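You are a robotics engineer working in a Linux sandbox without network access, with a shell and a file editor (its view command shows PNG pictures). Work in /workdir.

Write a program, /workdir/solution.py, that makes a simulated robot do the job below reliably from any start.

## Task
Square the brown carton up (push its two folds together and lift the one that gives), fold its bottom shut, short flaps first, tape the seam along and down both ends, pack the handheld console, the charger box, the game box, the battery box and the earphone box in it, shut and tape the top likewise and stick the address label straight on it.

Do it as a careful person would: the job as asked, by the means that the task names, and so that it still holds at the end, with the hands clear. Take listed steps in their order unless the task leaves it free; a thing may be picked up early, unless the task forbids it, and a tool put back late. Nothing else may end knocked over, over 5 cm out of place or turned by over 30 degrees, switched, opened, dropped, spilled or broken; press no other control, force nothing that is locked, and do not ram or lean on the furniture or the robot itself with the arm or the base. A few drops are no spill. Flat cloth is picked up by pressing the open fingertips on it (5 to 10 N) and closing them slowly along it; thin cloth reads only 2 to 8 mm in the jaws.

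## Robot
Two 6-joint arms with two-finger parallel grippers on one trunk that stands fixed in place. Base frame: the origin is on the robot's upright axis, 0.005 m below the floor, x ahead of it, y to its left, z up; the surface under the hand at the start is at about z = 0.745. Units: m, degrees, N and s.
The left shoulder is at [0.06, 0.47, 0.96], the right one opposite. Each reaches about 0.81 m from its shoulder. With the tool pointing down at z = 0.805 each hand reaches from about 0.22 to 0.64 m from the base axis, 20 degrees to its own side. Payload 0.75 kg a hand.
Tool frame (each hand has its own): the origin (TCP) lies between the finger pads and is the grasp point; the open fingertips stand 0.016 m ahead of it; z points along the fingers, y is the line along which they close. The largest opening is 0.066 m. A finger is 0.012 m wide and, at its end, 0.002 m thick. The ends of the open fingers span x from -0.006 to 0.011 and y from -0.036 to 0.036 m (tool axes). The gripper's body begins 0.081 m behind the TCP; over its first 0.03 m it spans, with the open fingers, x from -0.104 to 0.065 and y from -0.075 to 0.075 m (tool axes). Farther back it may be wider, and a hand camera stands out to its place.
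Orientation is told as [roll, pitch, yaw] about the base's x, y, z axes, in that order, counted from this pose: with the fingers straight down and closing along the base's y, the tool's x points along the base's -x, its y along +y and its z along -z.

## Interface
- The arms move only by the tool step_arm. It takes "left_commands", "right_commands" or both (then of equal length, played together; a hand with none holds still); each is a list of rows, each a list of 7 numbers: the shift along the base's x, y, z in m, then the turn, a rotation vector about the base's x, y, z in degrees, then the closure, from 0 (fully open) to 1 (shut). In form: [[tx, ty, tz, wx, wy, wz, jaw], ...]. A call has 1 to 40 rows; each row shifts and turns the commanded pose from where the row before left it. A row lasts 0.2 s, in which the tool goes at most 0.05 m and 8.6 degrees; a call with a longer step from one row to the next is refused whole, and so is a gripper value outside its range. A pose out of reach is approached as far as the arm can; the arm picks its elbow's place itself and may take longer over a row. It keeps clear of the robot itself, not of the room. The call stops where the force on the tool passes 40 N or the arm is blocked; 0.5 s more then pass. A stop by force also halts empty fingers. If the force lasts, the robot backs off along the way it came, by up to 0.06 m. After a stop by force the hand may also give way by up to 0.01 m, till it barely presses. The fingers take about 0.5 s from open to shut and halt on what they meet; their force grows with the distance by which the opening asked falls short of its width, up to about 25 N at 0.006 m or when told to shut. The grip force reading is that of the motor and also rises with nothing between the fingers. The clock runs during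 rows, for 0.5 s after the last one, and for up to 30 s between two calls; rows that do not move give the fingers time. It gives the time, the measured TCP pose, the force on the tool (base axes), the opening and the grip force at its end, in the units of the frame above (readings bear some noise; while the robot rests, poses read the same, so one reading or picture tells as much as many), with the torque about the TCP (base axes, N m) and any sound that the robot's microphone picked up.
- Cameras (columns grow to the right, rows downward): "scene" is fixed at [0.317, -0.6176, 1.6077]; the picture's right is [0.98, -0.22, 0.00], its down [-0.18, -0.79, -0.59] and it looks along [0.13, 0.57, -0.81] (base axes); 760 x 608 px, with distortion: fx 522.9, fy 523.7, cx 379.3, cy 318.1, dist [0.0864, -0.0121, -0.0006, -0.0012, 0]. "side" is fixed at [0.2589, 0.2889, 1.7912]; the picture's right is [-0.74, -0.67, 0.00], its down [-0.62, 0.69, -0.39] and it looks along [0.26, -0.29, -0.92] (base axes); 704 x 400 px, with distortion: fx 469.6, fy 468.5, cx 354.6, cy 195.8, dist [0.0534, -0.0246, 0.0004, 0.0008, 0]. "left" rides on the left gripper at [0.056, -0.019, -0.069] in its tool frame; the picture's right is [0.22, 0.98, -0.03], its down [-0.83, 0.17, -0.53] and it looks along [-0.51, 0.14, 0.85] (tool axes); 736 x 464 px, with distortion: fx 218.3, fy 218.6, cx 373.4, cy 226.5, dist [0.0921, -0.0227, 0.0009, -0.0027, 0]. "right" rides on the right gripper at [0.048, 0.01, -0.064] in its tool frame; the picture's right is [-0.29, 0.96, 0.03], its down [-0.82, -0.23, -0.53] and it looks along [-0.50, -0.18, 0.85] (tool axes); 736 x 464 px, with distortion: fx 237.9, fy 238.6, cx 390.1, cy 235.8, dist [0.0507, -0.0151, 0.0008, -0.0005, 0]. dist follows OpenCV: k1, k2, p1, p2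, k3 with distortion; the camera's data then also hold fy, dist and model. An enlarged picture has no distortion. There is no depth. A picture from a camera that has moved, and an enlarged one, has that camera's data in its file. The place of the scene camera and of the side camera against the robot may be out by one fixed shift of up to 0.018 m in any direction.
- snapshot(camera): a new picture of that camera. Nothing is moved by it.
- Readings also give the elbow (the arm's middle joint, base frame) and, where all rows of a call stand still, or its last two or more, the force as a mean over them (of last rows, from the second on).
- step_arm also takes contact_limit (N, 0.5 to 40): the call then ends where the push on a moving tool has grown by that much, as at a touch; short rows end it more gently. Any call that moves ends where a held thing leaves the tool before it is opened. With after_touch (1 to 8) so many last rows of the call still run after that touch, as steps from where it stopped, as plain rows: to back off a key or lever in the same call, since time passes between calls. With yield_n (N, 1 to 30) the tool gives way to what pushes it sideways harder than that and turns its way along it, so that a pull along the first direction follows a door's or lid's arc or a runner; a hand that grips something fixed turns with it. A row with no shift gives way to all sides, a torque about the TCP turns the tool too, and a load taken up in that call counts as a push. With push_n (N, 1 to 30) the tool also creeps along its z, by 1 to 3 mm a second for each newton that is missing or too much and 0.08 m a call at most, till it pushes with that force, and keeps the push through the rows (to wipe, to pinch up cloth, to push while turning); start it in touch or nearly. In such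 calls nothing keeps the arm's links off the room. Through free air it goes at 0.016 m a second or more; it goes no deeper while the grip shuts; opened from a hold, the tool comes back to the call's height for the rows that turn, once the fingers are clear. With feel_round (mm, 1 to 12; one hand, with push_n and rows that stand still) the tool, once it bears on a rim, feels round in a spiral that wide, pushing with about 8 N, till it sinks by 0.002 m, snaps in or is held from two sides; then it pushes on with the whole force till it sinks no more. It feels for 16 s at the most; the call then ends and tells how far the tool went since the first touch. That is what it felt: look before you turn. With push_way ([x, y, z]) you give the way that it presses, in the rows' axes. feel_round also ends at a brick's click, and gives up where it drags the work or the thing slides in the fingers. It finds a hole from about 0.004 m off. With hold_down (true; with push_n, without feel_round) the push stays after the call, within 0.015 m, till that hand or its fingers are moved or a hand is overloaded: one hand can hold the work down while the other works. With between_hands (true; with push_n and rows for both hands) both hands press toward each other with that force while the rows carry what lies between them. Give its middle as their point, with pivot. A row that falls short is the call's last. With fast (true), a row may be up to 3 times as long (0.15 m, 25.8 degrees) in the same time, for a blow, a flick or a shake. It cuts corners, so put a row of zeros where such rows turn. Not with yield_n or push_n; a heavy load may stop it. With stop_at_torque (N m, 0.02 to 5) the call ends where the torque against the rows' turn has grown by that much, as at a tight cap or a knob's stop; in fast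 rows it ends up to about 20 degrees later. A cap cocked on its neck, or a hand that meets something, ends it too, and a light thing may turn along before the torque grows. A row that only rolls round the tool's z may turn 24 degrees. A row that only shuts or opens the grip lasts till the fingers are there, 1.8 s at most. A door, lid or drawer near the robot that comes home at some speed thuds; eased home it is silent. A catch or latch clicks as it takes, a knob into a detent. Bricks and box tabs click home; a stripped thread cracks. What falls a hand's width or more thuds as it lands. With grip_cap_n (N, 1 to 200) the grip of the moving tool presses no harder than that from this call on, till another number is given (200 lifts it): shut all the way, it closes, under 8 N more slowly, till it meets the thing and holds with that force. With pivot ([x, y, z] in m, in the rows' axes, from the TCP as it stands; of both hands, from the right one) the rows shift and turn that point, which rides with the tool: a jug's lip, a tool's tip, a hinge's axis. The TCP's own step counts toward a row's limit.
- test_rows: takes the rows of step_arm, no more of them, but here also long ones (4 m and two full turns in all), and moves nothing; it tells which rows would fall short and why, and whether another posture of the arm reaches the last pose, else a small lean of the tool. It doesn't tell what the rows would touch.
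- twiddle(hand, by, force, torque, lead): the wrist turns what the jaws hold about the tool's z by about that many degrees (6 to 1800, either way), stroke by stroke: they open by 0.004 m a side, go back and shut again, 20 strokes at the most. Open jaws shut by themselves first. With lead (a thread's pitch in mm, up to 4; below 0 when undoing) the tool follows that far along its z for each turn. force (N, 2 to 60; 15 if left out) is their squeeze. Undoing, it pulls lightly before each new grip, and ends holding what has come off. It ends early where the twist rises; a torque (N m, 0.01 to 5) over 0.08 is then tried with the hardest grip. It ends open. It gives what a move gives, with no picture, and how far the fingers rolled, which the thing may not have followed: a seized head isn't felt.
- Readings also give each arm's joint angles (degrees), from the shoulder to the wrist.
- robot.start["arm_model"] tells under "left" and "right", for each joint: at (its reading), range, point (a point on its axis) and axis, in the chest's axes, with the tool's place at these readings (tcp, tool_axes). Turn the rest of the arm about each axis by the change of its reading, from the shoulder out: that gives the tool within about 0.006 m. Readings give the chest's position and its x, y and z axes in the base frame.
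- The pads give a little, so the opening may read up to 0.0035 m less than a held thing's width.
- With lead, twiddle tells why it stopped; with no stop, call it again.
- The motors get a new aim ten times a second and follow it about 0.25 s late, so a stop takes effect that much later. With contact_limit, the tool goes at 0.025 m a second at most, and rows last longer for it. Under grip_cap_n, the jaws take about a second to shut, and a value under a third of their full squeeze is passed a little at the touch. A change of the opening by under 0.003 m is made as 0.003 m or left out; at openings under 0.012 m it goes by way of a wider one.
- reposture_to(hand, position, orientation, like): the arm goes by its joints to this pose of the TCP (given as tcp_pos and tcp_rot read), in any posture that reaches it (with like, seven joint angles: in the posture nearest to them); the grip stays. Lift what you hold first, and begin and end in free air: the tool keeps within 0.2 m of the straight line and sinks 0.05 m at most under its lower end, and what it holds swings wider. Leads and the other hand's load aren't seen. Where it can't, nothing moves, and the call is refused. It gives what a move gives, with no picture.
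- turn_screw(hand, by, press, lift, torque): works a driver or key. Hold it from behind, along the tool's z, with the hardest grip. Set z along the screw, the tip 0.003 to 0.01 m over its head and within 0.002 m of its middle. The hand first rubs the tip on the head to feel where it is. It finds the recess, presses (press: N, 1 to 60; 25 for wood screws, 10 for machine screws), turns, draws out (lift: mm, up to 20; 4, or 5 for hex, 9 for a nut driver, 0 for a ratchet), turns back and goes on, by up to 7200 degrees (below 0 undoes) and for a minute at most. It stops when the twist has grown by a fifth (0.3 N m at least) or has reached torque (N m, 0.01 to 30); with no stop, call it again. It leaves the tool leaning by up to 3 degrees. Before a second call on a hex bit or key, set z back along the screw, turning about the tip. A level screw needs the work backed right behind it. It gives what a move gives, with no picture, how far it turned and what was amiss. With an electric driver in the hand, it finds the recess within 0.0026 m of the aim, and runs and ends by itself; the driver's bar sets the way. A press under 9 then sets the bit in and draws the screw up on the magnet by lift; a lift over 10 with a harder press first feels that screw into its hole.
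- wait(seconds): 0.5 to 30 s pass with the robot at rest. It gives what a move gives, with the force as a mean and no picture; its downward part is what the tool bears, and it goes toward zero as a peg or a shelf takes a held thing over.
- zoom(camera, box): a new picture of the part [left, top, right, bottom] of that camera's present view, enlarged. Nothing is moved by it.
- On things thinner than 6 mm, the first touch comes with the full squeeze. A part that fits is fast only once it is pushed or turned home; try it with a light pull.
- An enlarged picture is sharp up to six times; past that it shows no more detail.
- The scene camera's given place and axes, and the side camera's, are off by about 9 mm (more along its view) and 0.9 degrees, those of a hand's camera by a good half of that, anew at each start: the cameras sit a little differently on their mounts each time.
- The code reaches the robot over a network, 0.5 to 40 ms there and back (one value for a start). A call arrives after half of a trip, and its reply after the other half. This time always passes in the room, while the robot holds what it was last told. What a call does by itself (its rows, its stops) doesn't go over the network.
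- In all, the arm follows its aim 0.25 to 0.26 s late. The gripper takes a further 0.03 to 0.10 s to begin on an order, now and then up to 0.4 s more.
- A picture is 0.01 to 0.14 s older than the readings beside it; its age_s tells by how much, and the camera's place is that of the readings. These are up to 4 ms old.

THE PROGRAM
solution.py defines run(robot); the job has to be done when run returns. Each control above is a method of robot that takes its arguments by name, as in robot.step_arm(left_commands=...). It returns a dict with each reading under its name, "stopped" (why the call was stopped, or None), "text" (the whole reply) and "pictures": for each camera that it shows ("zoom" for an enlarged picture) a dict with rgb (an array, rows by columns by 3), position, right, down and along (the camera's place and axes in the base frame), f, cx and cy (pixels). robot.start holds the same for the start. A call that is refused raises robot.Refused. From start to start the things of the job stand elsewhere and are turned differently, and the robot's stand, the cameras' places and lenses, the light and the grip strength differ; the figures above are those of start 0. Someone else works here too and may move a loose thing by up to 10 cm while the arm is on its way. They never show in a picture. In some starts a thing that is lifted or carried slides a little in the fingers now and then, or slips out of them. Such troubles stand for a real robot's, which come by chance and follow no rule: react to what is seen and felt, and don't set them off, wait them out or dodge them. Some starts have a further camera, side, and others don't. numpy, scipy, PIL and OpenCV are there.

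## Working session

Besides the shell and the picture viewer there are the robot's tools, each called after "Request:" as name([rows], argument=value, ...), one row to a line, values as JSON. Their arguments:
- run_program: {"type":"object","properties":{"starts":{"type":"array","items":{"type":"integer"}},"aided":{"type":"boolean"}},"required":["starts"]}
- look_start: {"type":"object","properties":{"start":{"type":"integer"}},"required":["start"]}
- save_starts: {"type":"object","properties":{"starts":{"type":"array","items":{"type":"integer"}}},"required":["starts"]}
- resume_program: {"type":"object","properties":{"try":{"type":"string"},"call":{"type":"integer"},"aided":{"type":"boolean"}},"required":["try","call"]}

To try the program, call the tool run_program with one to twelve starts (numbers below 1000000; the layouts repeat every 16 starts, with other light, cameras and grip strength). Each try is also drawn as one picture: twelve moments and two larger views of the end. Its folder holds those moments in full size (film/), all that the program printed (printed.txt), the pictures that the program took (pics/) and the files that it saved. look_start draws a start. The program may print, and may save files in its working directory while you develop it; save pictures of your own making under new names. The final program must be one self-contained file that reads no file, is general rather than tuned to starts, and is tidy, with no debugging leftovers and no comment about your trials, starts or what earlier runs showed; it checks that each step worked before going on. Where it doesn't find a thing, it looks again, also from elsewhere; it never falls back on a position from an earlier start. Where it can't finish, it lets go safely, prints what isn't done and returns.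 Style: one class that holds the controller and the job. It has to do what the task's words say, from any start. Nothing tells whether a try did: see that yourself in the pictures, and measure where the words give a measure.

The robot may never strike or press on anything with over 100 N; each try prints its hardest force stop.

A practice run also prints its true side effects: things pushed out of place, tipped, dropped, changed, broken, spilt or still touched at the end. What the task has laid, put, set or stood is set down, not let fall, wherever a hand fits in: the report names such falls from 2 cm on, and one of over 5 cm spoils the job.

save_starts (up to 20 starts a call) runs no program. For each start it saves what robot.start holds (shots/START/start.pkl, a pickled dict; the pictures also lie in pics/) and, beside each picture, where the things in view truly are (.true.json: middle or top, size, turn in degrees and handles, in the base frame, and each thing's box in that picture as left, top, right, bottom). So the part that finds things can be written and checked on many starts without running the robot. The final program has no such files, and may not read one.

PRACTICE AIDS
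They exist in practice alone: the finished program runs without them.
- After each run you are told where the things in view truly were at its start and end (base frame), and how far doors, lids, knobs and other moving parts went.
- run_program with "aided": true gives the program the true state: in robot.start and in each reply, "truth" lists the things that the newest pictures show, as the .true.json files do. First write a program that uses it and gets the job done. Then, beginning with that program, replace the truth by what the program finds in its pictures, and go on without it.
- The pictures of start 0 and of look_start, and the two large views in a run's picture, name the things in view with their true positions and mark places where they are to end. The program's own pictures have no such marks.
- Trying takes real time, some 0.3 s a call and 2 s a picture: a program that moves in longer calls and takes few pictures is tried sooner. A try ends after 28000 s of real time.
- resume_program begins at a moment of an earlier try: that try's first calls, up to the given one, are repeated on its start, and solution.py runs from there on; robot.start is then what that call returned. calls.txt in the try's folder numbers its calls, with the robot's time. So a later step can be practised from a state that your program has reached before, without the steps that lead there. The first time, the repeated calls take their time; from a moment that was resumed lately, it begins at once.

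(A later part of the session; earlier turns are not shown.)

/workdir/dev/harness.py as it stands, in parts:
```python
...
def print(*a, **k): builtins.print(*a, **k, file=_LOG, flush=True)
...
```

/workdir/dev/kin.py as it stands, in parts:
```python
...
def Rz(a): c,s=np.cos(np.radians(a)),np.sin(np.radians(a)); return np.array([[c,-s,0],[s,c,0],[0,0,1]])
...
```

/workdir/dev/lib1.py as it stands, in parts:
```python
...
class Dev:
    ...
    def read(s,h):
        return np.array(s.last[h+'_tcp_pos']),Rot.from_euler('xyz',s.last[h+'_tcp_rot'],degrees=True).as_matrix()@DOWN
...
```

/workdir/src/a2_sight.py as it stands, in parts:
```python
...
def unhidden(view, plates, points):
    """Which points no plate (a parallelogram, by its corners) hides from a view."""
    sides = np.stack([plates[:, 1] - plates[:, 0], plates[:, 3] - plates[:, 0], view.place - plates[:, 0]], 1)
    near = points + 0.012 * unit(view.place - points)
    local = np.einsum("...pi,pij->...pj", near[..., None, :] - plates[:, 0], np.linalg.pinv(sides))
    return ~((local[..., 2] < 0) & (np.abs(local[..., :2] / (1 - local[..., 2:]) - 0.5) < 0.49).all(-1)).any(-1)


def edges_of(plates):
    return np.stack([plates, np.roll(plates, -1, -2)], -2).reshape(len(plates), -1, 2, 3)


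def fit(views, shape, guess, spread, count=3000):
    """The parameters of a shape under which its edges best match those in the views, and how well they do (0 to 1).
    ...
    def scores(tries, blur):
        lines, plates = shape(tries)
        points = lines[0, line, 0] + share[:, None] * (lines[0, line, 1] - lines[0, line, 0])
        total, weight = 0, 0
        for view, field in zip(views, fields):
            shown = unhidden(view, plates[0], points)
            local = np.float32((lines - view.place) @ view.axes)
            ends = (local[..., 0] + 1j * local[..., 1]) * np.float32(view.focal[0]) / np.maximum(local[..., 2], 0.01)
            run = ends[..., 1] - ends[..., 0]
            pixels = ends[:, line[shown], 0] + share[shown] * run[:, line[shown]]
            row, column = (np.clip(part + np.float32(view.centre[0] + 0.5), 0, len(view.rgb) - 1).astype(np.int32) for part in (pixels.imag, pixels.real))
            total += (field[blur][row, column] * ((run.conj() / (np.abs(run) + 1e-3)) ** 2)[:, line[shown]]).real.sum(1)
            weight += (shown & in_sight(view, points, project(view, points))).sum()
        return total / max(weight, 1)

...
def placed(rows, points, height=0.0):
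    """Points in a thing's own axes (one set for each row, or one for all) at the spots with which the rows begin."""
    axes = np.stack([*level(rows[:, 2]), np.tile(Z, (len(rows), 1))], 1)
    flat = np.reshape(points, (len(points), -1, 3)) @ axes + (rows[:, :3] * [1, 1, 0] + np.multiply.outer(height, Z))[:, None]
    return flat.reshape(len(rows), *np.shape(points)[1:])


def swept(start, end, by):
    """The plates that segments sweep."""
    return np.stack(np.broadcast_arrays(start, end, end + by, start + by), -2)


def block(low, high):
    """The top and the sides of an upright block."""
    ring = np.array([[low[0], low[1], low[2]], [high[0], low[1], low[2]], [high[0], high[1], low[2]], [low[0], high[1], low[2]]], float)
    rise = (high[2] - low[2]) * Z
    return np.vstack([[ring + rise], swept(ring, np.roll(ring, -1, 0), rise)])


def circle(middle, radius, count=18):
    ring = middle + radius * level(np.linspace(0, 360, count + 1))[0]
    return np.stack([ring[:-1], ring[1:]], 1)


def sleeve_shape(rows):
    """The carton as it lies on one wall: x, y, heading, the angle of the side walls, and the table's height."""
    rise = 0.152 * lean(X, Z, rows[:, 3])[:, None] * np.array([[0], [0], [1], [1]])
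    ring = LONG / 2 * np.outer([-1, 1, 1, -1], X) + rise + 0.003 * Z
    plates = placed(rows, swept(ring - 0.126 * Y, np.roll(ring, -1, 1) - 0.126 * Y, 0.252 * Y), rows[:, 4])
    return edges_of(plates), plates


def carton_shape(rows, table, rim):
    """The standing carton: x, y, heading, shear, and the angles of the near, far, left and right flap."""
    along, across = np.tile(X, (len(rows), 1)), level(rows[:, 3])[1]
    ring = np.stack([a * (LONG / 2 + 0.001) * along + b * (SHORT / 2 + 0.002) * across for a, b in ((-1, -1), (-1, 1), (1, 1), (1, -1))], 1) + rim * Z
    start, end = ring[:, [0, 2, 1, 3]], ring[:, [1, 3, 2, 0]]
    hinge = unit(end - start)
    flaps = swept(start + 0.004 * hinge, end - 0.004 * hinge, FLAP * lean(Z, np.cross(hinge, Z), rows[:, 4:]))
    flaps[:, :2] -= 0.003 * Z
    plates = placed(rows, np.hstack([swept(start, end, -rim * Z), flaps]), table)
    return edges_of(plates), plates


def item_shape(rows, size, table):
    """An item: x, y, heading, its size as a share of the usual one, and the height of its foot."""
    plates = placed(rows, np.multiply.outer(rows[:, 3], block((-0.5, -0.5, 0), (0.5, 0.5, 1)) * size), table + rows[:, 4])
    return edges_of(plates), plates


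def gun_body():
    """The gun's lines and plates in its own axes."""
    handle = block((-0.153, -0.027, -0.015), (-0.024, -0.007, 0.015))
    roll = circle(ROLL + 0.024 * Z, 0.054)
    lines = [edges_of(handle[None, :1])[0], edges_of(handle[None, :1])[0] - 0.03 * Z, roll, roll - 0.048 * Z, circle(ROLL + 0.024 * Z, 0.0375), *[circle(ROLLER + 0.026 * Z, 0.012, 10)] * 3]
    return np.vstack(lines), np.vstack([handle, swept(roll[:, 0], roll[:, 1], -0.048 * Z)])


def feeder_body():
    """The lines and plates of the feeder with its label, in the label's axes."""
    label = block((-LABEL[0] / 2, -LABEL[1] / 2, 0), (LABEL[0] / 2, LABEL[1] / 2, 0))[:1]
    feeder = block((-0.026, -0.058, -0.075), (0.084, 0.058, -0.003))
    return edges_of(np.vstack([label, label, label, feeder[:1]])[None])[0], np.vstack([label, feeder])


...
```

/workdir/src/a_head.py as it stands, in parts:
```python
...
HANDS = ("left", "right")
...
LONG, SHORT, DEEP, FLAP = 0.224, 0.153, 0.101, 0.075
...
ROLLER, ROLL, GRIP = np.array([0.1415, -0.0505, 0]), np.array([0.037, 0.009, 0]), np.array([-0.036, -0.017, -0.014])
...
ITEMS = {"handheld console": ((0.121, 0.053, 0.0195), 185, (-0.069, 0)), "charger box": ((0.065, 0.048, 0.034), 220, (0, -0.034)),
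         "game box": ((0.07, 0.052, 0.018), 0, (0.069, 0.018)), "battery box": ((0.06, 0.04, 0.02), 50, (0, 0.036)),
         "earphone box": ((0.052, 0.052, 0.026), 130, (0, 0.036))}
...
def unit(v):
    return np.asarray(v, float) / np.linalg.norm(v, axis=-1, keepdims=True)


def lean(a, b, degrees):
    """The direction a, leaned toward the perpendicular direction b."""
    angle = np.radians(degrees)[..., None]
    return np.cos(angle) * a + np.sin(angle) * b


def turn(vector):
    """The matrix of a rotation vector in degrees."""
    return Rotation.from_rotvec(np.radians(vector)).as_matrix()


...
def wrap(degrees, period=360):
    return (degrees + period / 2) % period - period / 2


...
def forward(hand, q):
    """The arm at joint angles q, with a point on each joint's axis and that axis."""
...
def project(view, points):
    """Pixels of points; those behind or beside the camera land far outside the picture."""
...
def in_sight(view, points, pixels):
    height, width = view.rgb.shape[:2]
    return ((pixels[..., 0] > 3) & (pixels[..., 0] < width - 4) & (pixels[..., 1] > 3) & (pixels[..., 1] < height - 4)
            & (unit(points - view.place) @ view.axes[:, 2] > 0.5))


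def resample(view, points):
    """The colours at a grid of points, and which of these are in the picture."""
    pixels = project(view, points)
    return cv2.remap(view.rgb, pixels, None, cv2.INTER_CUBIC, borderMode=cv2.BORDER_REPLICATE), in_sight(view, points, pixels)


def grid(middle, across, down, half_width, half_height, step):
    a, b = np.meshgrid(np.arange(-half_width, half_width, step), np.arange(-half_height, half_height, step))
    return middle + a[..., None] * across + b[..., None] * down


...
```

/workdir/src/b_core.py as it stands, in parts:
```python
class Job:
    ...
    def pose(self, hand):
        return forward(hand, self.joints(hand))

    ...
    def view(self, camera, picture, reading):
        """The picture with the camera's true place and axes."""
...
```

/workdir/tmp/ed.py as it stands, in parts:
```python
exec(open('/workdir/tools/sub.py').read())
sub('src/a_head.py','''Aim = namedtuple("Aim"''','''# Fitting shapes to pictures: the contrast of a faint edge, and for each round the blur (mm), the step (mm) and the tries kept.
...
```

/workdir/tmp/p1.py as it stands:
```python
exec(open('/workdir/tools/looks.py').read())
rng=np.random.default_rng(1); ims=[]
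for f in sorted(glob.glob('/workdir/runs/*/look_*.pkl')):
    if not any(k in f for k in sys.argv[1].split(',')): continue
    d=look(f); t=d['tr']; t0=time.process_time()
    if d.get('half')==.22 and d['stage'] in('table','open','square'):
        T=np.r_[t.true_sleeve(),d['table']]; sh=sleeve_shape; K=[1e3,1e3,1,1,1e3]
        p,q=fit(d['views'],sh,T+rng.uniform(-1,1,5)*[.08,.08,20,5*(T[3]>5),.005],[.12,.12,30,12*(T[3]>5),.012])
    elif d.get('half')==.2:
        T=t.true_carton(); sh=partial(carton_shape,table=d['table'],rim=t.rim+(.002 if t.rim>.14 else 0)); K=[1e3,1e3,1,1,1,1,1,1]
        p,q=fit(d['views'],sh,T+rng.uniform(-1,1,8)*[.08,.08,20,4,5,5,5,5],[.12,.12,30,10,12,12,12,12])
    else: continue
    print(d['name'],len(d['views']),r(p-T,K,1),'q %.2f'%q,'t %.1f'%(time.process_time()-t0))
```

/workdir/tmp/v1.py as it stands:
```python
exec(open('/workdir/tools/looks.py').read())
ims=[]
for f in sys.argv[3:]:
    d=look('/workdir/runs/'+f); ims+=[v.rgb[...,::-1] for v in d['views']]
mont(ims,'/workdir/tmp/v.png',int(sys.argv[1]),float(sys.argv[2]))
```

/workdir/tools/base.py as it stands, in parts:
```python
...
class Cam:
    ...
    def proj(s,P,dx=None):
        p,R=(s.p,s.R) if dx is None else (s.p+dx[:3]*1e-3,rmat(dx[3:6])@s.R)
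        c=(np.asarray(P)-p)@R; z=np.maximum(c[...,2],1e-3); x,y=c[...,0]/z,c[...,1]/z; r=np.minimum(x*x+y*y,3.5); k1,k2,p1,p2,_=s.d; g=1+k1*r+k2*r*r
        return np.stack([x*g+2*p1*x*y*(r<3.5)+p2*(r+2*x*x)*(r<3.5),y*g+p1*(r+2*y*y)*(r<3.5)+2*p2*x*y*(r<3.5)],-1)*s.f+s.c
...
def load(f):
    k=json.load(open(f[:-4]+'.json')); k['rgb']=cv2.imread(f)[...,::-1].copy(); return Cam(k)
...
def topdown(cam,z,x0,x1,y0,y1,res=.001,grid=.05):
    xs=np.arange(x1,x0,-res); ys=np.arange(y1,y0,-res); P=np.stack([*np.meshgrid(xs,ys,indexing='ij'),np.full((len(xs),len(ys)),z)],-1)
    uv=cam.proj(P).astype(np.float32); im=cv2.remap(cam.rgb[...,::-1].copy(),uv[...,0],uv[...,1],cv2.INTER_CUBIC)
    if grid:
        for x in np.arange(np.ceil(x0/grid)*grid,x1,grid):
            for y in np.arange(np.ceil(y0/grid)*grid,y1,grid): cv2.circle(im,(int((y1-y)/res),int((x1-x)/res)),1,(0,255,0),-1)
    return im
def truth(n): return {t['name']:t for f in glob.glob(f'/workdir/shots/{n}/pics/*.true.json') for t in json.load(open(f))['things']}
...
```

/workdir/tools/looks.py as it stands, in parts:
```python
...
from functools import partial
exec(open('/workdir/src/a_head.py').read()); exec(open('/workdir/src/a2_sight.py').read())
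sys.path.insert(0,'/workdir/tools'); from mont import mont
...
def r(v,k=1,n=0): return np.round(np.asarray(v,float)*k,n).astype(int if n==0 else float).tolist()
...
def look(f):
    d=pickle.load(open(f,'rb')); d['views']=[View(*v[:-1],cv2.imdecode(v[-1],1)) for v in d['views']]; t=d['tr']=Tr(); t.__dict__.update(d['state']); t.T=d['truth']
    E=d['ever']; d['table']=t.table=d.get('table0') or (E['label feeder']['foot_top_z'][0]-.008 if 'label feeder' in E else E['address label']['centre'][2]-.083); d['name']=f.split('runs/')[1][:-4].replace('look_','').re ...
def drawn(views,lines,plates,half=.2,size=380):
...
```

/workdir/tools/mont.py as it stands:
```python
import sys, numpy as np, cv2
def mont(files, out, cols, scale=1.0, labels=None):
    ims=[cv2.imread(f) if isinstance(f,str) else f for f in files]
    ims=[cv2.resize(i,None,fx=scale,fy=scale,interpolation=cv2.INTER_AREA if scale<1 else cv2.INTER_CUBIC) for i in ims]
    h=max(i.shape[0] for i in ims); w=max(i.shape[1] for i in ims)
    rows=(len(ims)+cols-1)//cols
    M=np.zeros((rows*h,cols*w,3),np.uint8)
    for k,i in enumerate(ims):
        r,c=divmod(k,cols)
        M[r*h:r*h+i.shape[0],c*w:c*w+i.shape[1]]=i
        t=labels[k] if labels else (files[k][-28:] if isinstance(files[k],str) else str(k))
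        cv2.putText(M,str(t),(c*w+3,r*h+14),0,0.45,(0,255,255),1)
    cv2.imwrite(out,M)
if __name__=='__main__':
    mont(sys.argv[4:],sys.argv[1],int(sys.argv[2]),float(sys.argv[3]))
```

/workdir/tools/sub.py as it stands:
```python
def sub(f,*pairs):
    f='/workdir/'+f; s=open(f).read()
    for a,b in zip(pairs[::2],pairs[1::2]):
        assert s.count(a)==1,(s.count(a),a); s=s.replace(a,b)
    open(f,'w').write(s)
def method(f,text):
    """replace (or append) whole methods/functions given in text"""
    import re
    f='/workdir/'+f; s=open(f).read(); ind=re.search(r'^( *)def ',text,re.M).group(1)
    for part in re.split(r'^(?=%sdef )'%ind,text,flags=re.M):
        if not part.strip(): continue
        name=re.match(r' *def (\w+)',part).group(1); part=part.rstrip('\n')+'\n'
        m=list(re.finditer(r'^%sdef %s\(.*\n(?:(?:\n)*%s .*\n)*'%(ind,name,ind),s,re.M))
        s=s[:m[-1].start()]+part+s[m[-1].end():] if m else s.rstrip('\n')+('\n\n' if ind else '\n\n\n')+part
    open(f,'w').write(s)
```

View /workdir/tmp/v.png

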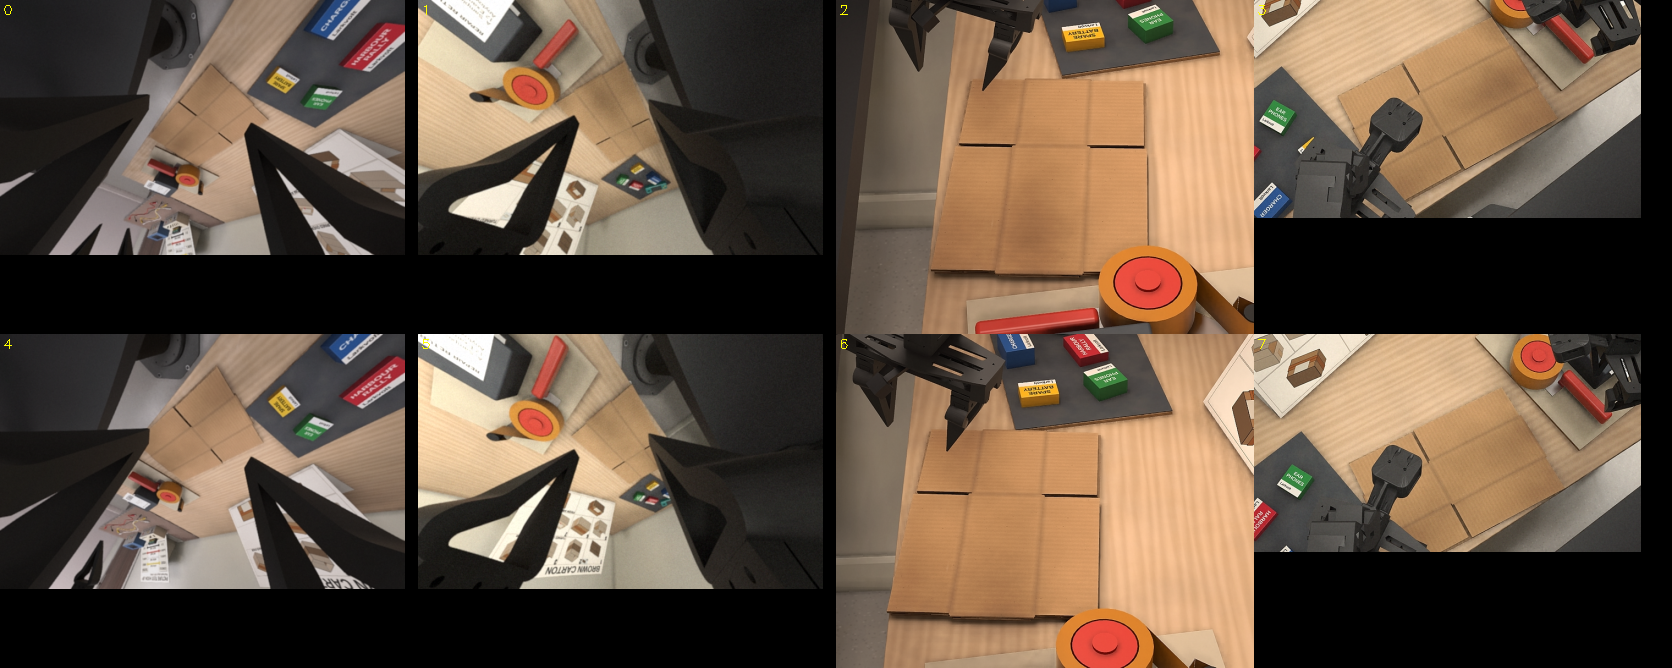

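View /workdir/tmp/w.png

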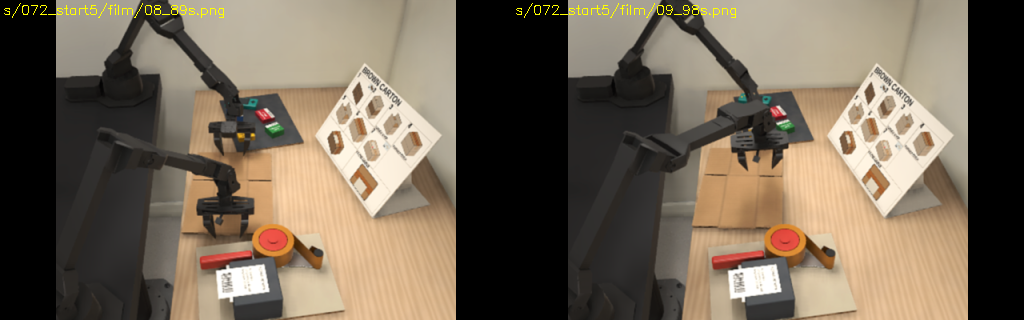

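```bash
cd /workdir && python3 - <<'E'
exec(open('/workdir/tools/base.py').read())
import os
N=sorted(int(d) for d in os.listdir('shots') if d.isdigit()); A={}; ims=[]
for n in N:
    T=truth(n)
    if 'red tape gun' in T:
        L,G=T['address label'],T['red tape gun']; print(n,n%16,(1e3*(np.array(G['centre'])-L['centre'])@Rz(L['yaw']+90)).round(),round(G['yaw']-L['yaw']-90),end=' | ')
    for c in('scene','side','left','right'):
        cam=load(f'shots/{n}/pics/000_{c}.png')
        for t in json.load(open(f'shots/{n}/pics/000_{c}.true.json'))['things']:
            k=t['name']
            if k.endswith(('box','console')) or k=='brown carton':
                a,b=np.meshgrid(*[np.linspace(-.4,.4,12)]*2); P=np.array(t['centre'])+np.stack([a*t['size'][0],b*t['size'][1],0*a+t['size'][2]/2],-1)@Rz(t['yaw']).T
                px=cv2.remap(cam.rgb,cam.proj(P).astype(np.float32),None,cv2.INTER_LINEAR); h=cv2.cvtColor(px.astype(np.float32)/255,cv2.COLOR_RGB2HSV).reshape(-1,3)
                ch=h[:,1]*h[:,2]; m=h[np.argsort(-ch)[5:30]]
                if np.median(m[:,1]*m[:,2])>.12: A.setdefault(k,[]).append(np.median(np.c_[(m[:,0]+60)%360-60,m[:,1:]],0))
print()
for k,v in A.items(): print(k,len(v),*[np.percentile(np.array(v)[:,i],[0,3,50,97,100]).round(2) for i in range(3)])
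for n in N:
    cam=load(f'shots/{n}/pics/000_scene.png'); ims.append(topdown(cam,.76,.2,.85,-.6,.7,.007,0))
mont(ims,'tmp/v.png',8,1,N)
E
```

```text
3 3 [ 58. 118. -46.] 0 | 7 7 [ 59. 118. -46.] 0 | 8 8 [ 60. 118. -46.] 0 | 10 10 [ 66. 123. -46.] 10 | 11 11 [ 59. 118. -47.] 0 | 15 15 [ 59. 118. -47.] 0 | 41 9 [ 58. 119. -46.] 0 | 50 2 [ 58. 118. -46.] 0 | 67 3 [ 58. 118. -46.] 0 | 135 7 [ 59. 118. -46.] 0 | 200 8 [ 60. 118. -46.] 0 | 239 15 [ 59. 118. -47.] 0 | 343 7 [ 59. 118. -46.] 0 | 1030 6 [ 59. 119. -46.] 0 | 
brown carton 158 [20.62 25.09 33.95 43.86 49.33] [0.24 0.3  0.45 0.55 0.56] [0.46 0.56 0.69 0.87 0.98]
handheld console 138 [ -4.29  34.2  180.   193.19 216.77] [0.17 0.38 0.62 0.76 0.83] [0.2  0.29 0.45 0.71 0.82]
charger box 140 [ -1.67  35.08 219.36 224.91 227.21] [0.21 0.41 0.63 0.72 0.81] [0.24 0.28 0.5  0.72 0.9 ]
game box 141 [ -7.42  -4.89   4.74 142.87 217.78] [0.15 0.45 0.69 0.81 0.86] [0.19 0.31 0.59 0.81 0.98]
battery box 149 [  9.55  36.87  45.79  53.01 122.45] [0.19 0.39 0.73 0.83 0.86] [0.27 0.4  0.74 0.95 0.98]
earphone box 129 [  8.71  30.86 132.63 146.09 158.64] [0.23 0.31 0.48 0.63 0.66] [0.24 0.33 0.44 0.68 0.91]
```

View /workdir/tmp/v.png

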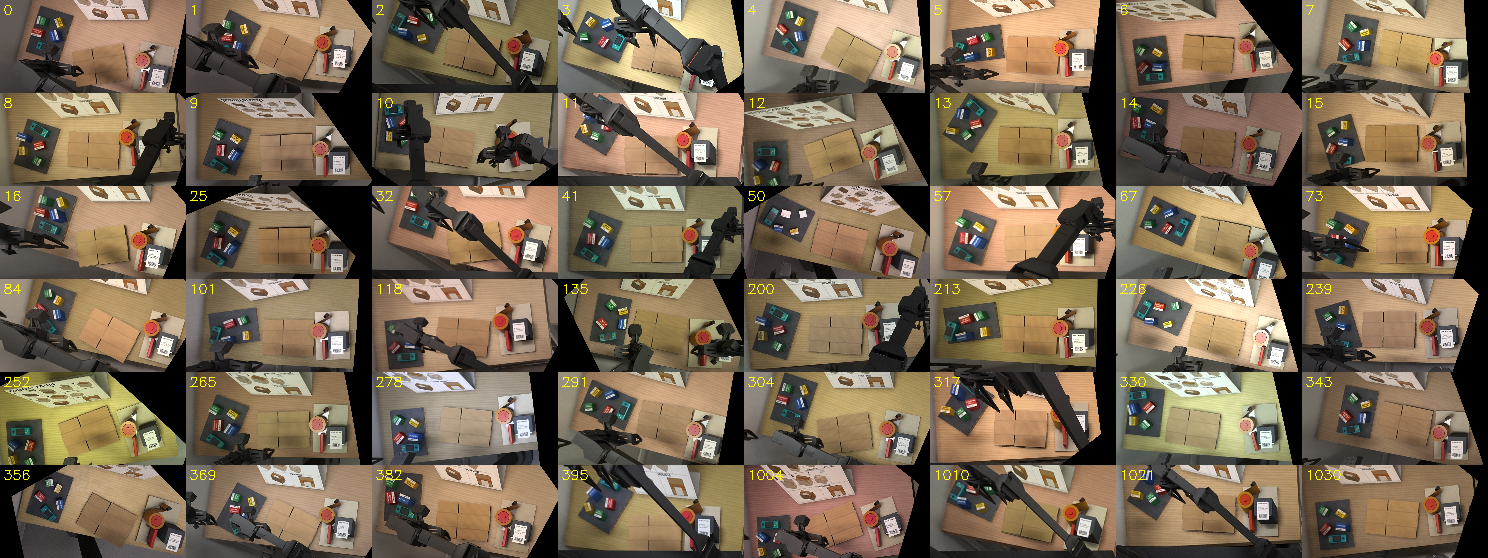

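```bash
cd /workdir && cat > tmp/v2.py <<'E'
exec(open('/workdir/tools/looks.py').read())
ims=[]
for f in sys.argv[3:]:
    f,k=f.split(':'); d=look(glob.glob('/workdir/runs/'+f.replace('/','/look_')+'*')[0]); ims+=[d['views'][int(i)].rgb[...,::-1] for i in k]
ims=[cv2.resize(i,None,fx=min(1,470/len(i)),fy=min(1,470/len(i))) for i in ims]
mont(ims,'/workdir/tmp/v.png',int(sys.argv[1]),float(sys.argv[2]))
E
ls runs/071_start9 | head -20 | tr '\n' ' '; python3 tmp/v2.py 3 0.7 068_start9/032:012 068_start9/031:0 069_start9/034:0 066_start9/018:0
```

```text
calls.txt end.pkl film film.png label.pkl log.txt pics printed.txt solution.py 
```

View /workdir/tmp/v.png

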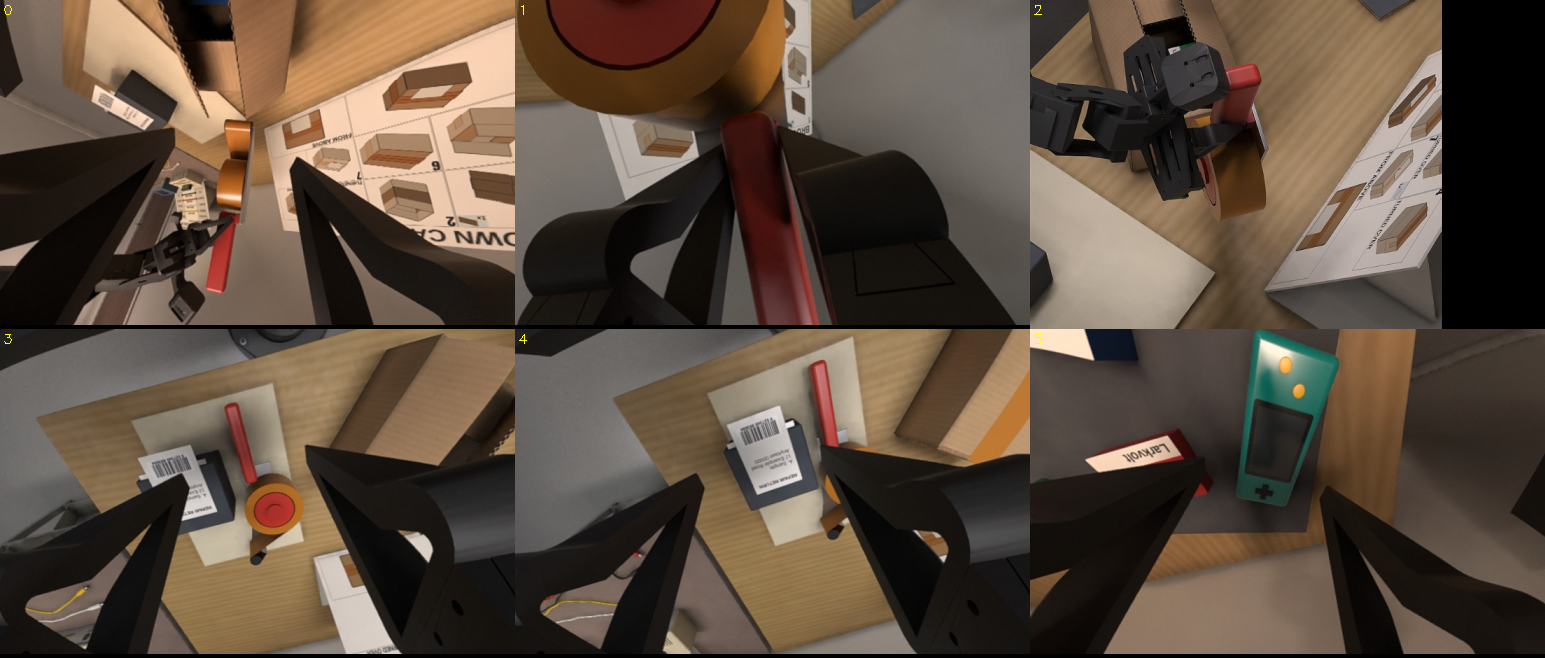

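```bash
cd /workdir && python3 - <<'E'
exec(open('tools/sub.py').read())
method('src/a2_sight.py','''
def sleeve_shape(rows):
    """The carton as it lies on one wall: x, y, heading, the angle of the side walls, and the table's height."""
    rise = 0.152 * lean(X, Z, rows[:, 3])[:, None] + 0.002 * Z
    ring = 0.111 * np.outer([-1, 1, 1, -1], X) + rise * np.array([[0], [0], [1], [1]]) + 0.003 * Z
    plates, walls = (placed(rows, swept(ring - half * Y, np.roll(ring, -1, 1) - half * Y, 2 * half * Y), rows[:, 4]) for half in (0.126, DEEP / 2))
    slots = np.stack([plates[:, 3, ::3], walls[:, 3, ::3]], 2)
    return np.hstack([edges_of(plates)[:, np.arange(16) % 4 < 3], edges_of(walls)[:, 8::2], slots, slots]), plates

def gun_body():
    """The gun's lines and plates in its own axes."""
    handle = block((-0.153, -0.027, -0.015), (-0.024, -0.007, 0.015))
    roll, roller = circle(ROLL + 0.024 * Z, 0.054), circle(ROLLER + 0.026 * Z, 0.012, 10)
    tape = swept(np.array([[0.0765, 0.046, -0.024]]), ROLLER + [0.009, 0.008, -0.024], 0.048 * Z)
    lines = [edges_of(np.vstack([handle[:1], handle[:1] - 0.03 * Z, tape])[None])[0], roll, roll - 0.048 * Z, circle(ROLL + 0.024 * Z, 0.0375), roller, roller]
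    return np.vstack(lines), np.vstack([handle, tape, swept(roll[:, 0], roll[:, 1], -0.048 * Z)])

def without_fingers(view, arm, width):
    """A hand camera's view with its own fingers blacked out."""
    rgb, back = view.rgb.copy(), np.linspace(0, 0.09, 30)[:, None]
    for side in (-1, 1):
        finger = np.vstack([(x * (0.006 + 0.33 * back) * X + side * (width / 2 + y) * Y - back * Z) for x in (-1, 1) for y in (0.08 * back - 0.001, 0.003 + 0.6 * back)])
        finger = arm.place + finger @ arm.axes.T
        cv2.fillConvexPoly(rgb, cv2.convexHull(np.int32(project(view, finger[(finger - view.place) @ view.axes[:, 2] > 0.01]))), 0)
    return view._replace(rgb=rgb)

def hue_match(rgb, hue):
    """How strongly each pixel has a hue."""
    hues, saturation, value = cv2.split(cv2.cvtColor(np.float32(rgb / 255), cv2.COLOR_RGB2HSV))
    return np.exp(-(wrap(hues - hue) / 20) ** 2) * saturation ** 3 * np.clip(value * 10 - 1, 0, 1)

def patches(views, hue, middle, half, count):
    """The places (x, y) of the strongest patches of a hue in a level rectangle."""
    points = grid(middle, X, Y, *half, 0.003)
    strength = sum(hue_match(rgb, hue) * seen for rgb, seen in (resample(view, points) for view in views))
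    strength = cv2.GaussianBlur(strength, None, 6) - cv2.GaussianBlur(strength, None, 16)
    peaks = (strength == cv2.dilate(strength, np.ones((25, 25)))) & (strength >= 0.4 * strength.max())
    return points[peaks][np.argsort(-strength[peaks])[:count], :2]

def held_shape(rows, place, axes):
    """The gun in the air: its shift and turn, in its own axes, from a pose."""
    turned = (axes @ turn(rows[:, 3:])).transpose(0, 2, 1)[:, None]
    return [(place + rows[:, :3] @ axes.T)[:, None, None] + part @ turned for part in gun_body()]
''')
E
cat > tmp/p2.py <<'E'
exec(open('/workdir/tools/looks.py').read())
ims=[]
def masked(d): return [without_fingers(v,forward(v.camera,d['q'][v.camera]),d.get('width',{}).get(v.camera,.066)) if v.camera in HANDS else v for v in d['views']]
for n in (1,5,10,12):
    o=look(f'/workdir/runs/072_start{n}/look_001_survey.pkl'); d=look(f'/workdir/runs/072_start{n}/look_002_table.pkl'); E=d['ever']; V=masked(d); O=o['views']
    for name,body,guess,spread,views,dy in (('red tape gun',gun_body(),[.45,-.27,0,.779],[.14,.14,35,.015],[V[1],O[3],O[8]],0),('address label',feeder_body(),[.38,-.39,0,.825],[.14,.14,35,.015],[V[1],O[3],O[8]],90)):
        t0=time.process_time(); sh=partial(rigid_shape,body); p,q=fit(views,sh,guess,spread,8000); t=E[name]
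        print(n,name,r(p-[*t['centre'][:2],t['yaw']+dy,t['centre'][2]],[1e3,1e3,1,1e3],1),'q %.2f t %.1f'%(q,time.process_time()-t0))
        if n==5: ims+=drawn(views[:2],*[a[0] for a in sh(p[None])],half=.16)
    for name,(size,hue,_) in ITEMS.items():
        t0=time.process_time(); views=[V[0],O[2],O[7]]; sh=partial(item_shape,size=size,table=d['table']); t=E[name]
        F=[fit(views,sh,[*at,0,1,.008],[.025+size[0]/8,.025+size[0]/8,90,.1,.005]) for at in patches(views,hue,np.array([.52,.32,d['table']+.025]),(.32,.4),3)]
        p,q=max(F,key=lambda f:f[1]); e=p-[*t['centre'][:2],t['yaw'],t['size'][0]/size[0],.008]; e[2]=wrap(e[2],180 if size[0]!=size[1] else 90)
        print(n,name,r(e,[1e3,1e3,1,100,1e3],1),'q',r([f[1] for f in F],1,2),'t %.1f'%(time.process_time()-t0))
d=look('/workdir/runs/068_start9/look_032_tape2.pkl'); d['width']={'right':.0217}; V=masked(d); A=forward('right',d['q']['right']); H=d['state']['held']
sh=partial(held_shape,place=A.place+A.axes@H[0],axes=A.axes@H[1])
for views in (V,V[:2],V[:1],V[1:2]):
    p,q=fit(views,sh,[0]*6,[.02,.004,.015,4,15,4]); print(r(p,[1e3]*3+[1]*3,1),q)
    if len(views)==4: ims+=drawn(V,*[a[0] for a in sh(p[None])],half=.18)
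print('true',r((d['truth']['red tape gun']['centre']-A.place-A.axes@H[0])@A.axes@H[1],1e3))
mont(ims,'/workdir/tmp/v.png',4)
E
python3 tmp/p2.py; python3 tmp/p1.py 072_,047_ | grep -E "table|open|square"
```

```text
1 red tape gun [-4.9, -0.9, -0.5, 0.5] q 0.42 t 0.8
1 address label [-5.7, 0.1, -1.1, 1.1] q 0.56 t 0.3
1 handheld console [-2.9, -0.8, 0.1, -1.7, -1.9] q [0.38, 0.45] t 0.2
1 charger box [-3.1, -1.3, -0.9, 0.6, 0.4] q [0.65] t 0.1
1 game box [-2.3, -1.8, -0.5, 1.8, 0.1] q [0.54] t 0.1
1 battery box [-1.7, -1.4, 0.5, 2.1, -1.1] q [0.45] t 0.1
1 earphone box [-1.6, -1.0, -0.2, 0.9, -1.1] q [0.53] t 0.1
5 red tape gun [-0.4, -2.6, -0.2, -2.3] q 0.42 t 0.7
5 address label [-1.3, -3.9, -0.1, -2.8] q 0.55 t 0.3
5 handheld console [4.9, -0.2, 0.1, -1.7, -2.8] q [0.42, 0.32] t 0.2
5 charger box [4.2, -0.9, -0.4, 0.4, -0.9] q [0.59] t 0.1
5 game box [4.7, -1.3, -0.6, 2.3, -1.5] q [0.56] t 0.1
5 battery box [3.4, -0.8, -0.8, 2.6, -2.4] q [0.52] t 0.1
5 earphone box [3.7, -1.8, -1.0, -0.1, -2.1] q [0.5] t 0.1
10 red tape gun [0.4, 1.3, 0.7, -2.2] q 0.41 t 0.7
10 address label [1.2, -0.0, 0.6, -1.4] q 0.65 t 0.3
10 handheld console [-4.8, -3.9, -7.0, -8.5, 3.5] q [0.13] t 0.1
10 charger box [-3.2, 0.5, 1.4, -0.9, -0.8] q [0.34] t 0.1
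10 game box [-1.7, 1.5, -0.1, 0.8, -3.6] q [0.52] t 0.1
10 battery box [-2.2, 0.7, -0.5, 1.4, -1.9] q [0.32] t 0.1
10 earphone box [-2.1, 0.3, 0.8, 1.1, -1.0] q [0.45] t 0.1
12 red tape gun [2.5, 3.8, 0.5, -2.7] q 0.28 t 0.7
12 address label [4.0, 3.2, 0.4, -2.3] q 0.52 t 0.3
12 handheld console [-3.1, 6.3, -0.3, -4.7, -4.1] q [0.26, 0.39] t 0.2
12 charger box [-3.1, 4.5, 0.5, 0.2, -3.2] q [0.59] t 0.1
12 game box [-2.9, 4.2, 0.9, 1.9, -2.7] q [0.59] t 0.1
12 battery box [-3.9, 3.5, 0.7, 2.7, -2.9] q [0.57] t 0.1
12 earphone box [-2.6, 3.9, 0.9, 0.5, -3.2] q [0.67] t 0.1
[-2.0, -0.0, -0.1, 0.1, 0.1, 1.8] 0.24581387166546917
[-3.8, 3.4, 0.5, -0.8, 0.2, -3.4] 0.21935480464685644
[-3.4, 4.0, 3.9, 4.0, -1.7, 3.9] 0.3856962171216846
[-3.4, 0.6, 0.5, -0.9, 0.1, -0.0] 0.15426330127173715
true [-2, 3, -2]
047s9/006_square 4 [-4.3, -0.5, 1.5, -0.2, -0.5] q 0.24 t 0.6
072s1/003_table 4 [-2.2, 4.0, -0.1, 0.0, 3.3] q 0.17 t 0.6
072s1/004_open 4 [-3.5, 3.5, -0.2, 0.0, 2.8] q 0.16 t 0.6
072s1/005_open 4 [-4.4, 3.1, 0.1, 1.5, -2.4] q 0.18 t 0.6
072s1/006_square 4 [-2.8, 0.6, -0.1, 0.0, -2.4] q 0.26 t 0.5
072s10/003_table 4 [-1.4, 5.2, 0.9, 0.0, 0.8] q 0.14 t 0.6
072s12/003_table 4 [-1.3, 7.8, 0.8, 0.0, -1.1] q 0.24 t 0.6
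072s12/004_open 4 [0.3, 9.1, 0.8, -0.1, -4.0] q 0.27 t 0.6
072s12/005_square 4 [1.1, 9.9, 0.8, -0.0, -4.5] q 0.27 t 0.6
072s5/003_table 4 [0.6, -3.5, -0.1, 0.0, 2.8] q 0.19 t 0.6
072s5/004_open 4 [2.3, -2.5, -1.0, 0.0, 2.1] q 0.19 t 0.6
072s5/005_open 4 [0.1, -2.1, -0.4, 0.0, 1.9] q 0.20 t 0.7
```

View /workdir/tmp/v.png

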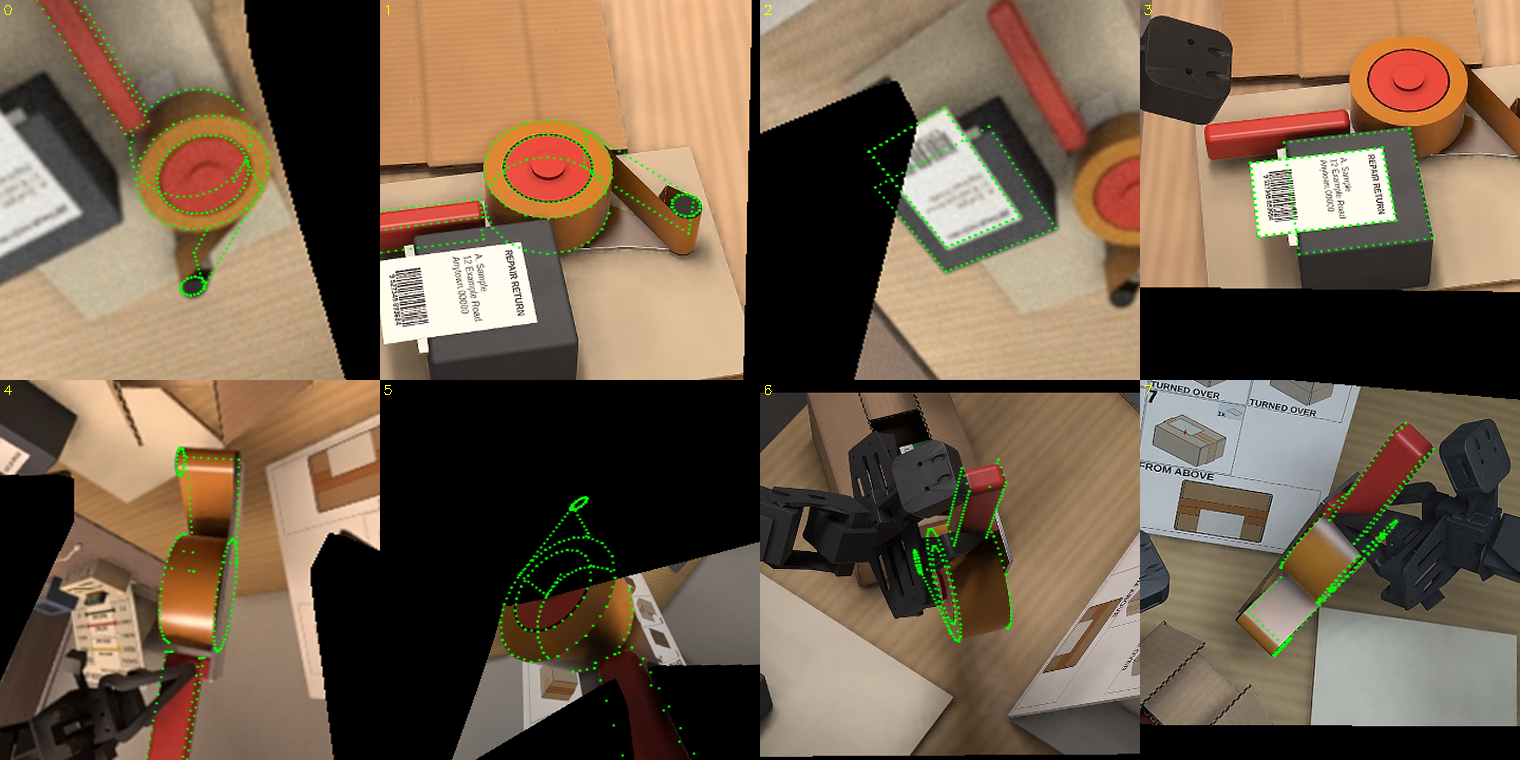

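```bash
cd /workdir && python3 - <<'E'
exec(open('tools/sub.py').read())
method('src/a2_sight.py','''
def sleeve_shape(rows):
    """The carton as it lies on one wall: x, y, heading, the angle of the side walls, and the table's height."""
    rise = 0.152 * lean(X, Z, rows[:, 3])[:, None] + 0.002 * Z
    start = 0.111 * np.outer([-1, 1, 1, -1], X) + rise * np.array([[0], [0], [1], [1]]) + np.outer([3, 3, 3, 7], Z) / 1000
    end = np.roll(start, -1, 1)
    inset = 0.004 * unit(end - start)
    walls = placed(rows, swept(start - DEEP / 2 * Y, end - DEEP / 2 * Y, DEEP * Y), rows[:, 4])
    plates = placed(rows, swept(start + inset - 0.126 * Y, end - inset - 0.126 * Y, 0.252 * Y), rows[:, 4])
    slots = np.stack([plates[:, 3, ::3], plates[:, 3, ::3] * 0.7 + plates[:, 3, ::-3] * 0.3], 2)
    return np.hstack([edges_of(plates), edges_of(walls)[:, 8::2], slots, slots]), plates

def gun_body():
    """The gun's lines and plates in its own axes."""
    handle, hub = block((-0.153, -0.027, -0.015), (-0.024, -0.007, 0.015)), block(ROLL - 0.046, ROLL + [0.046, 0.046, 0.02])[:1]
    roll, roller = circle(ROLL + 0.024 * Z, 0.054), circle(ROLLER + 0.026 * Z, 0.012, 10)
    tape = swept(np.array([[0.085, 0.0335, -0.024]]), np.array([0.131, -0.056, -0.024]), 0.048 * Z)
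    lines = [edges_of(np.vstack([handle[:1], handle[:1] - 0.03 * Z, tape])[None])[0], roll, roll - 0.048 * Z, circle(ROLL + 0.024 * Z, 0.0375), roller, roller]
    return np.vstack(lines), np.vstack([handle, tape, hub, hub - 0.04 * Z, swept(roll[:, 0], roll[:, 1], -0.048 * Z)])
''')
sub('src/a2_sight.py','points + 0.012 * unit','points + 0.004 * unit',
 '''            weight += (shown & in_sight(view, points, project(view, points))).sum()''','''            weight += view.rgb[row[0], column[0]].any(1).sum()''')
sub('tools/looks.py',"    E=d['ever']","    d['views']=[without_fingers(v,forward(v.camera,d['q'][v.camera]),d.get('width',{}).get(v.camera,.066)) if v.camera in HANDS else v for v in d['views']]\n    E=d['ever']")
sub('tmp/p2.py',"V=masked(d); O","V=d['views']; O")
E
python3 tmp/p2.py | grep -vE "box|console"; python3 tmp/p1.py 072_,047_,066_,067_,068_
```

```text
1 red tape gun [-5.1, -1.2, -0.7, 0.5] q 0.54 t 0.9
1 address label [-5.7, 0.1, -1.1, 1.1] q 0.60 t 0.4
5 red tape gun [-0.2, -3.1, -0.2, -1.5] q 0.50 t 0.8
5 address label [-1.3, -3.9, -0.1, -2.8] q 0.59 t 0.3
10 red tape gun [0.5, 0.8, 0.7, -2.4] q 0.53 t 0.7
10 address label [0.8, 0.5, 0.5, -0.6] q 0.67 t 0.3
12 red tape gun [2.7, 3.3, 0.6, -2.7] q 0.36 t 0.7
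12 address label [4.0, 3.2, 0.4, -2.3] q 0.53 t 0.3
[-2.1, -0.1, 0.4, 0.8, 0.1, 1.3] 0.318477621601641
[-1.9, 0.4, 2.2, 4.0, -0.8, 0.9] 0.3823768762339556
[-1.0, 1.3, 3.2, 4.0, -0.8, 2.0] 0.3951879084122599
[-3.3, 0.8, -0.6, -0.5, 1.6, 0.9] 0.47928808020439584
true [-2, 3, -2]
047s9/006_square 4 [-3.9, -2.8, 1.0, 0.4, 0.5] q 0.26 t 0.6
047s9/007_stand 4 [-4.7, 1.2, 0.4, -0.5, -1.1, 0.0, -4.5, -0.5] q 0.22 t 0.6
066s9/027_pack 4 [-3.3, 0.9, -0.2, 0.2, 1.4, 0.5, 2.4, 0.3] q 0.29 t 0.5
066s9/028_short2 4 [-4.5, -0.0, -0.5, 1.1, 0.5, -0.8, 0.9, 2.4] q 0.33 t 0.5
066s9/029_slide3 4 [-3.6, -0.0, -0.2, 1.1, -0.3, 2.5, 2.3, -16.5] q 0.30 t 0.5
067s9/027_pack 4 [-4.0, 0.7, -0.0, 0.0, 1.1, 0.1, 0.9, 2.1] q 0.30 t 0.5
067s9/028_short2 4 [-4.1, 0.5, 0.5, -0.4, 0.2, -1.3, 2.8, 1.6] q 0.33 t 0.5
067s9/029_slide3 4 [-4.1, -0.6, -0.2, 1.1, -1.3, 0.1, 1.0, 0.6] q 0.36 t 0.5
067s9/030_long2 4 [-4.0, 0.8, 0.4, 0.2, 0.9, 0.5, 0.5, -0.5] q 0.34 t 0.5
068s9/030_long2 4 [-4.4, 0.7, 0.2, -0.2, 2.9, -4.7, 0.3, -0.4] q 0.31 t 0.4
068s9/033_tape2 4 [-3.9, -0.5, -0.1, -0.4, -14.4, 2.9, -14.9, 15.3] q 0.31 t 0.4
072s1/003_table 4 [-4.6, 0.2, -0.3, 0.0, 0.6] q 0.22 t 0.6
072s1/004_open 4 [-4.0, 0.2, -0.3, 0.0, -0.4] q 0.20 t 0.5
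072s1/005_open 4 [-4.1, 2.8, 0.2, -0.6, -0.2] q 0.21 t 0.5
072s1/006_square 4 [-3.9, -2.4, -0.1, 0.5, 0.0] q 0.24 t 0.5
072s1/007_stand 4 [-2.4, 0.4, -0.8, 0.5, -0.6, -1.2, 0.8, -1.5] q 0.21 t 0.5
072s1/008_short1 4 [-2.6, -0.2, -0.5, 0.7, 0.2, 0.2, 0.5, 0.5] q 0.24 t 0.5
072s1/009_slide1 4 [-4.2, -0.3, -0.5, -0.1, -1.7, -3.3, -0.7, 3.9] q 0.28 t 0.5
072s10/003_table 4 [-1.8, 1.6, 1.1, 0.0, -2.9] q 0.19 t 0.6
072s12/003_table 4 [-0.6, 3.9, 1.0, 0.0, -2.6] q 0.24 t 0.6
072s12/004_open 4 [0.2, 6.7, 0.9, -1.4, -2.1] q 0.28 t 0.6
072s12/005_square 4 [0.5, 8.2, 1.2, -1.7, -2.7] q 0.27 t 0.6
072s5/003_table 4 [0.2, -0.1, -0.0, 0.0, -0.2] q 0.22 t 0.7
072s5/004_open 4 [0.7, 0.3, -0.6, 0.0, 0.5] q 0.21 t 0.6
072s5/005_open 4 [0.7, 0.5, -0.5, 0.0, -0.8] q 0.21 t 0.6
```

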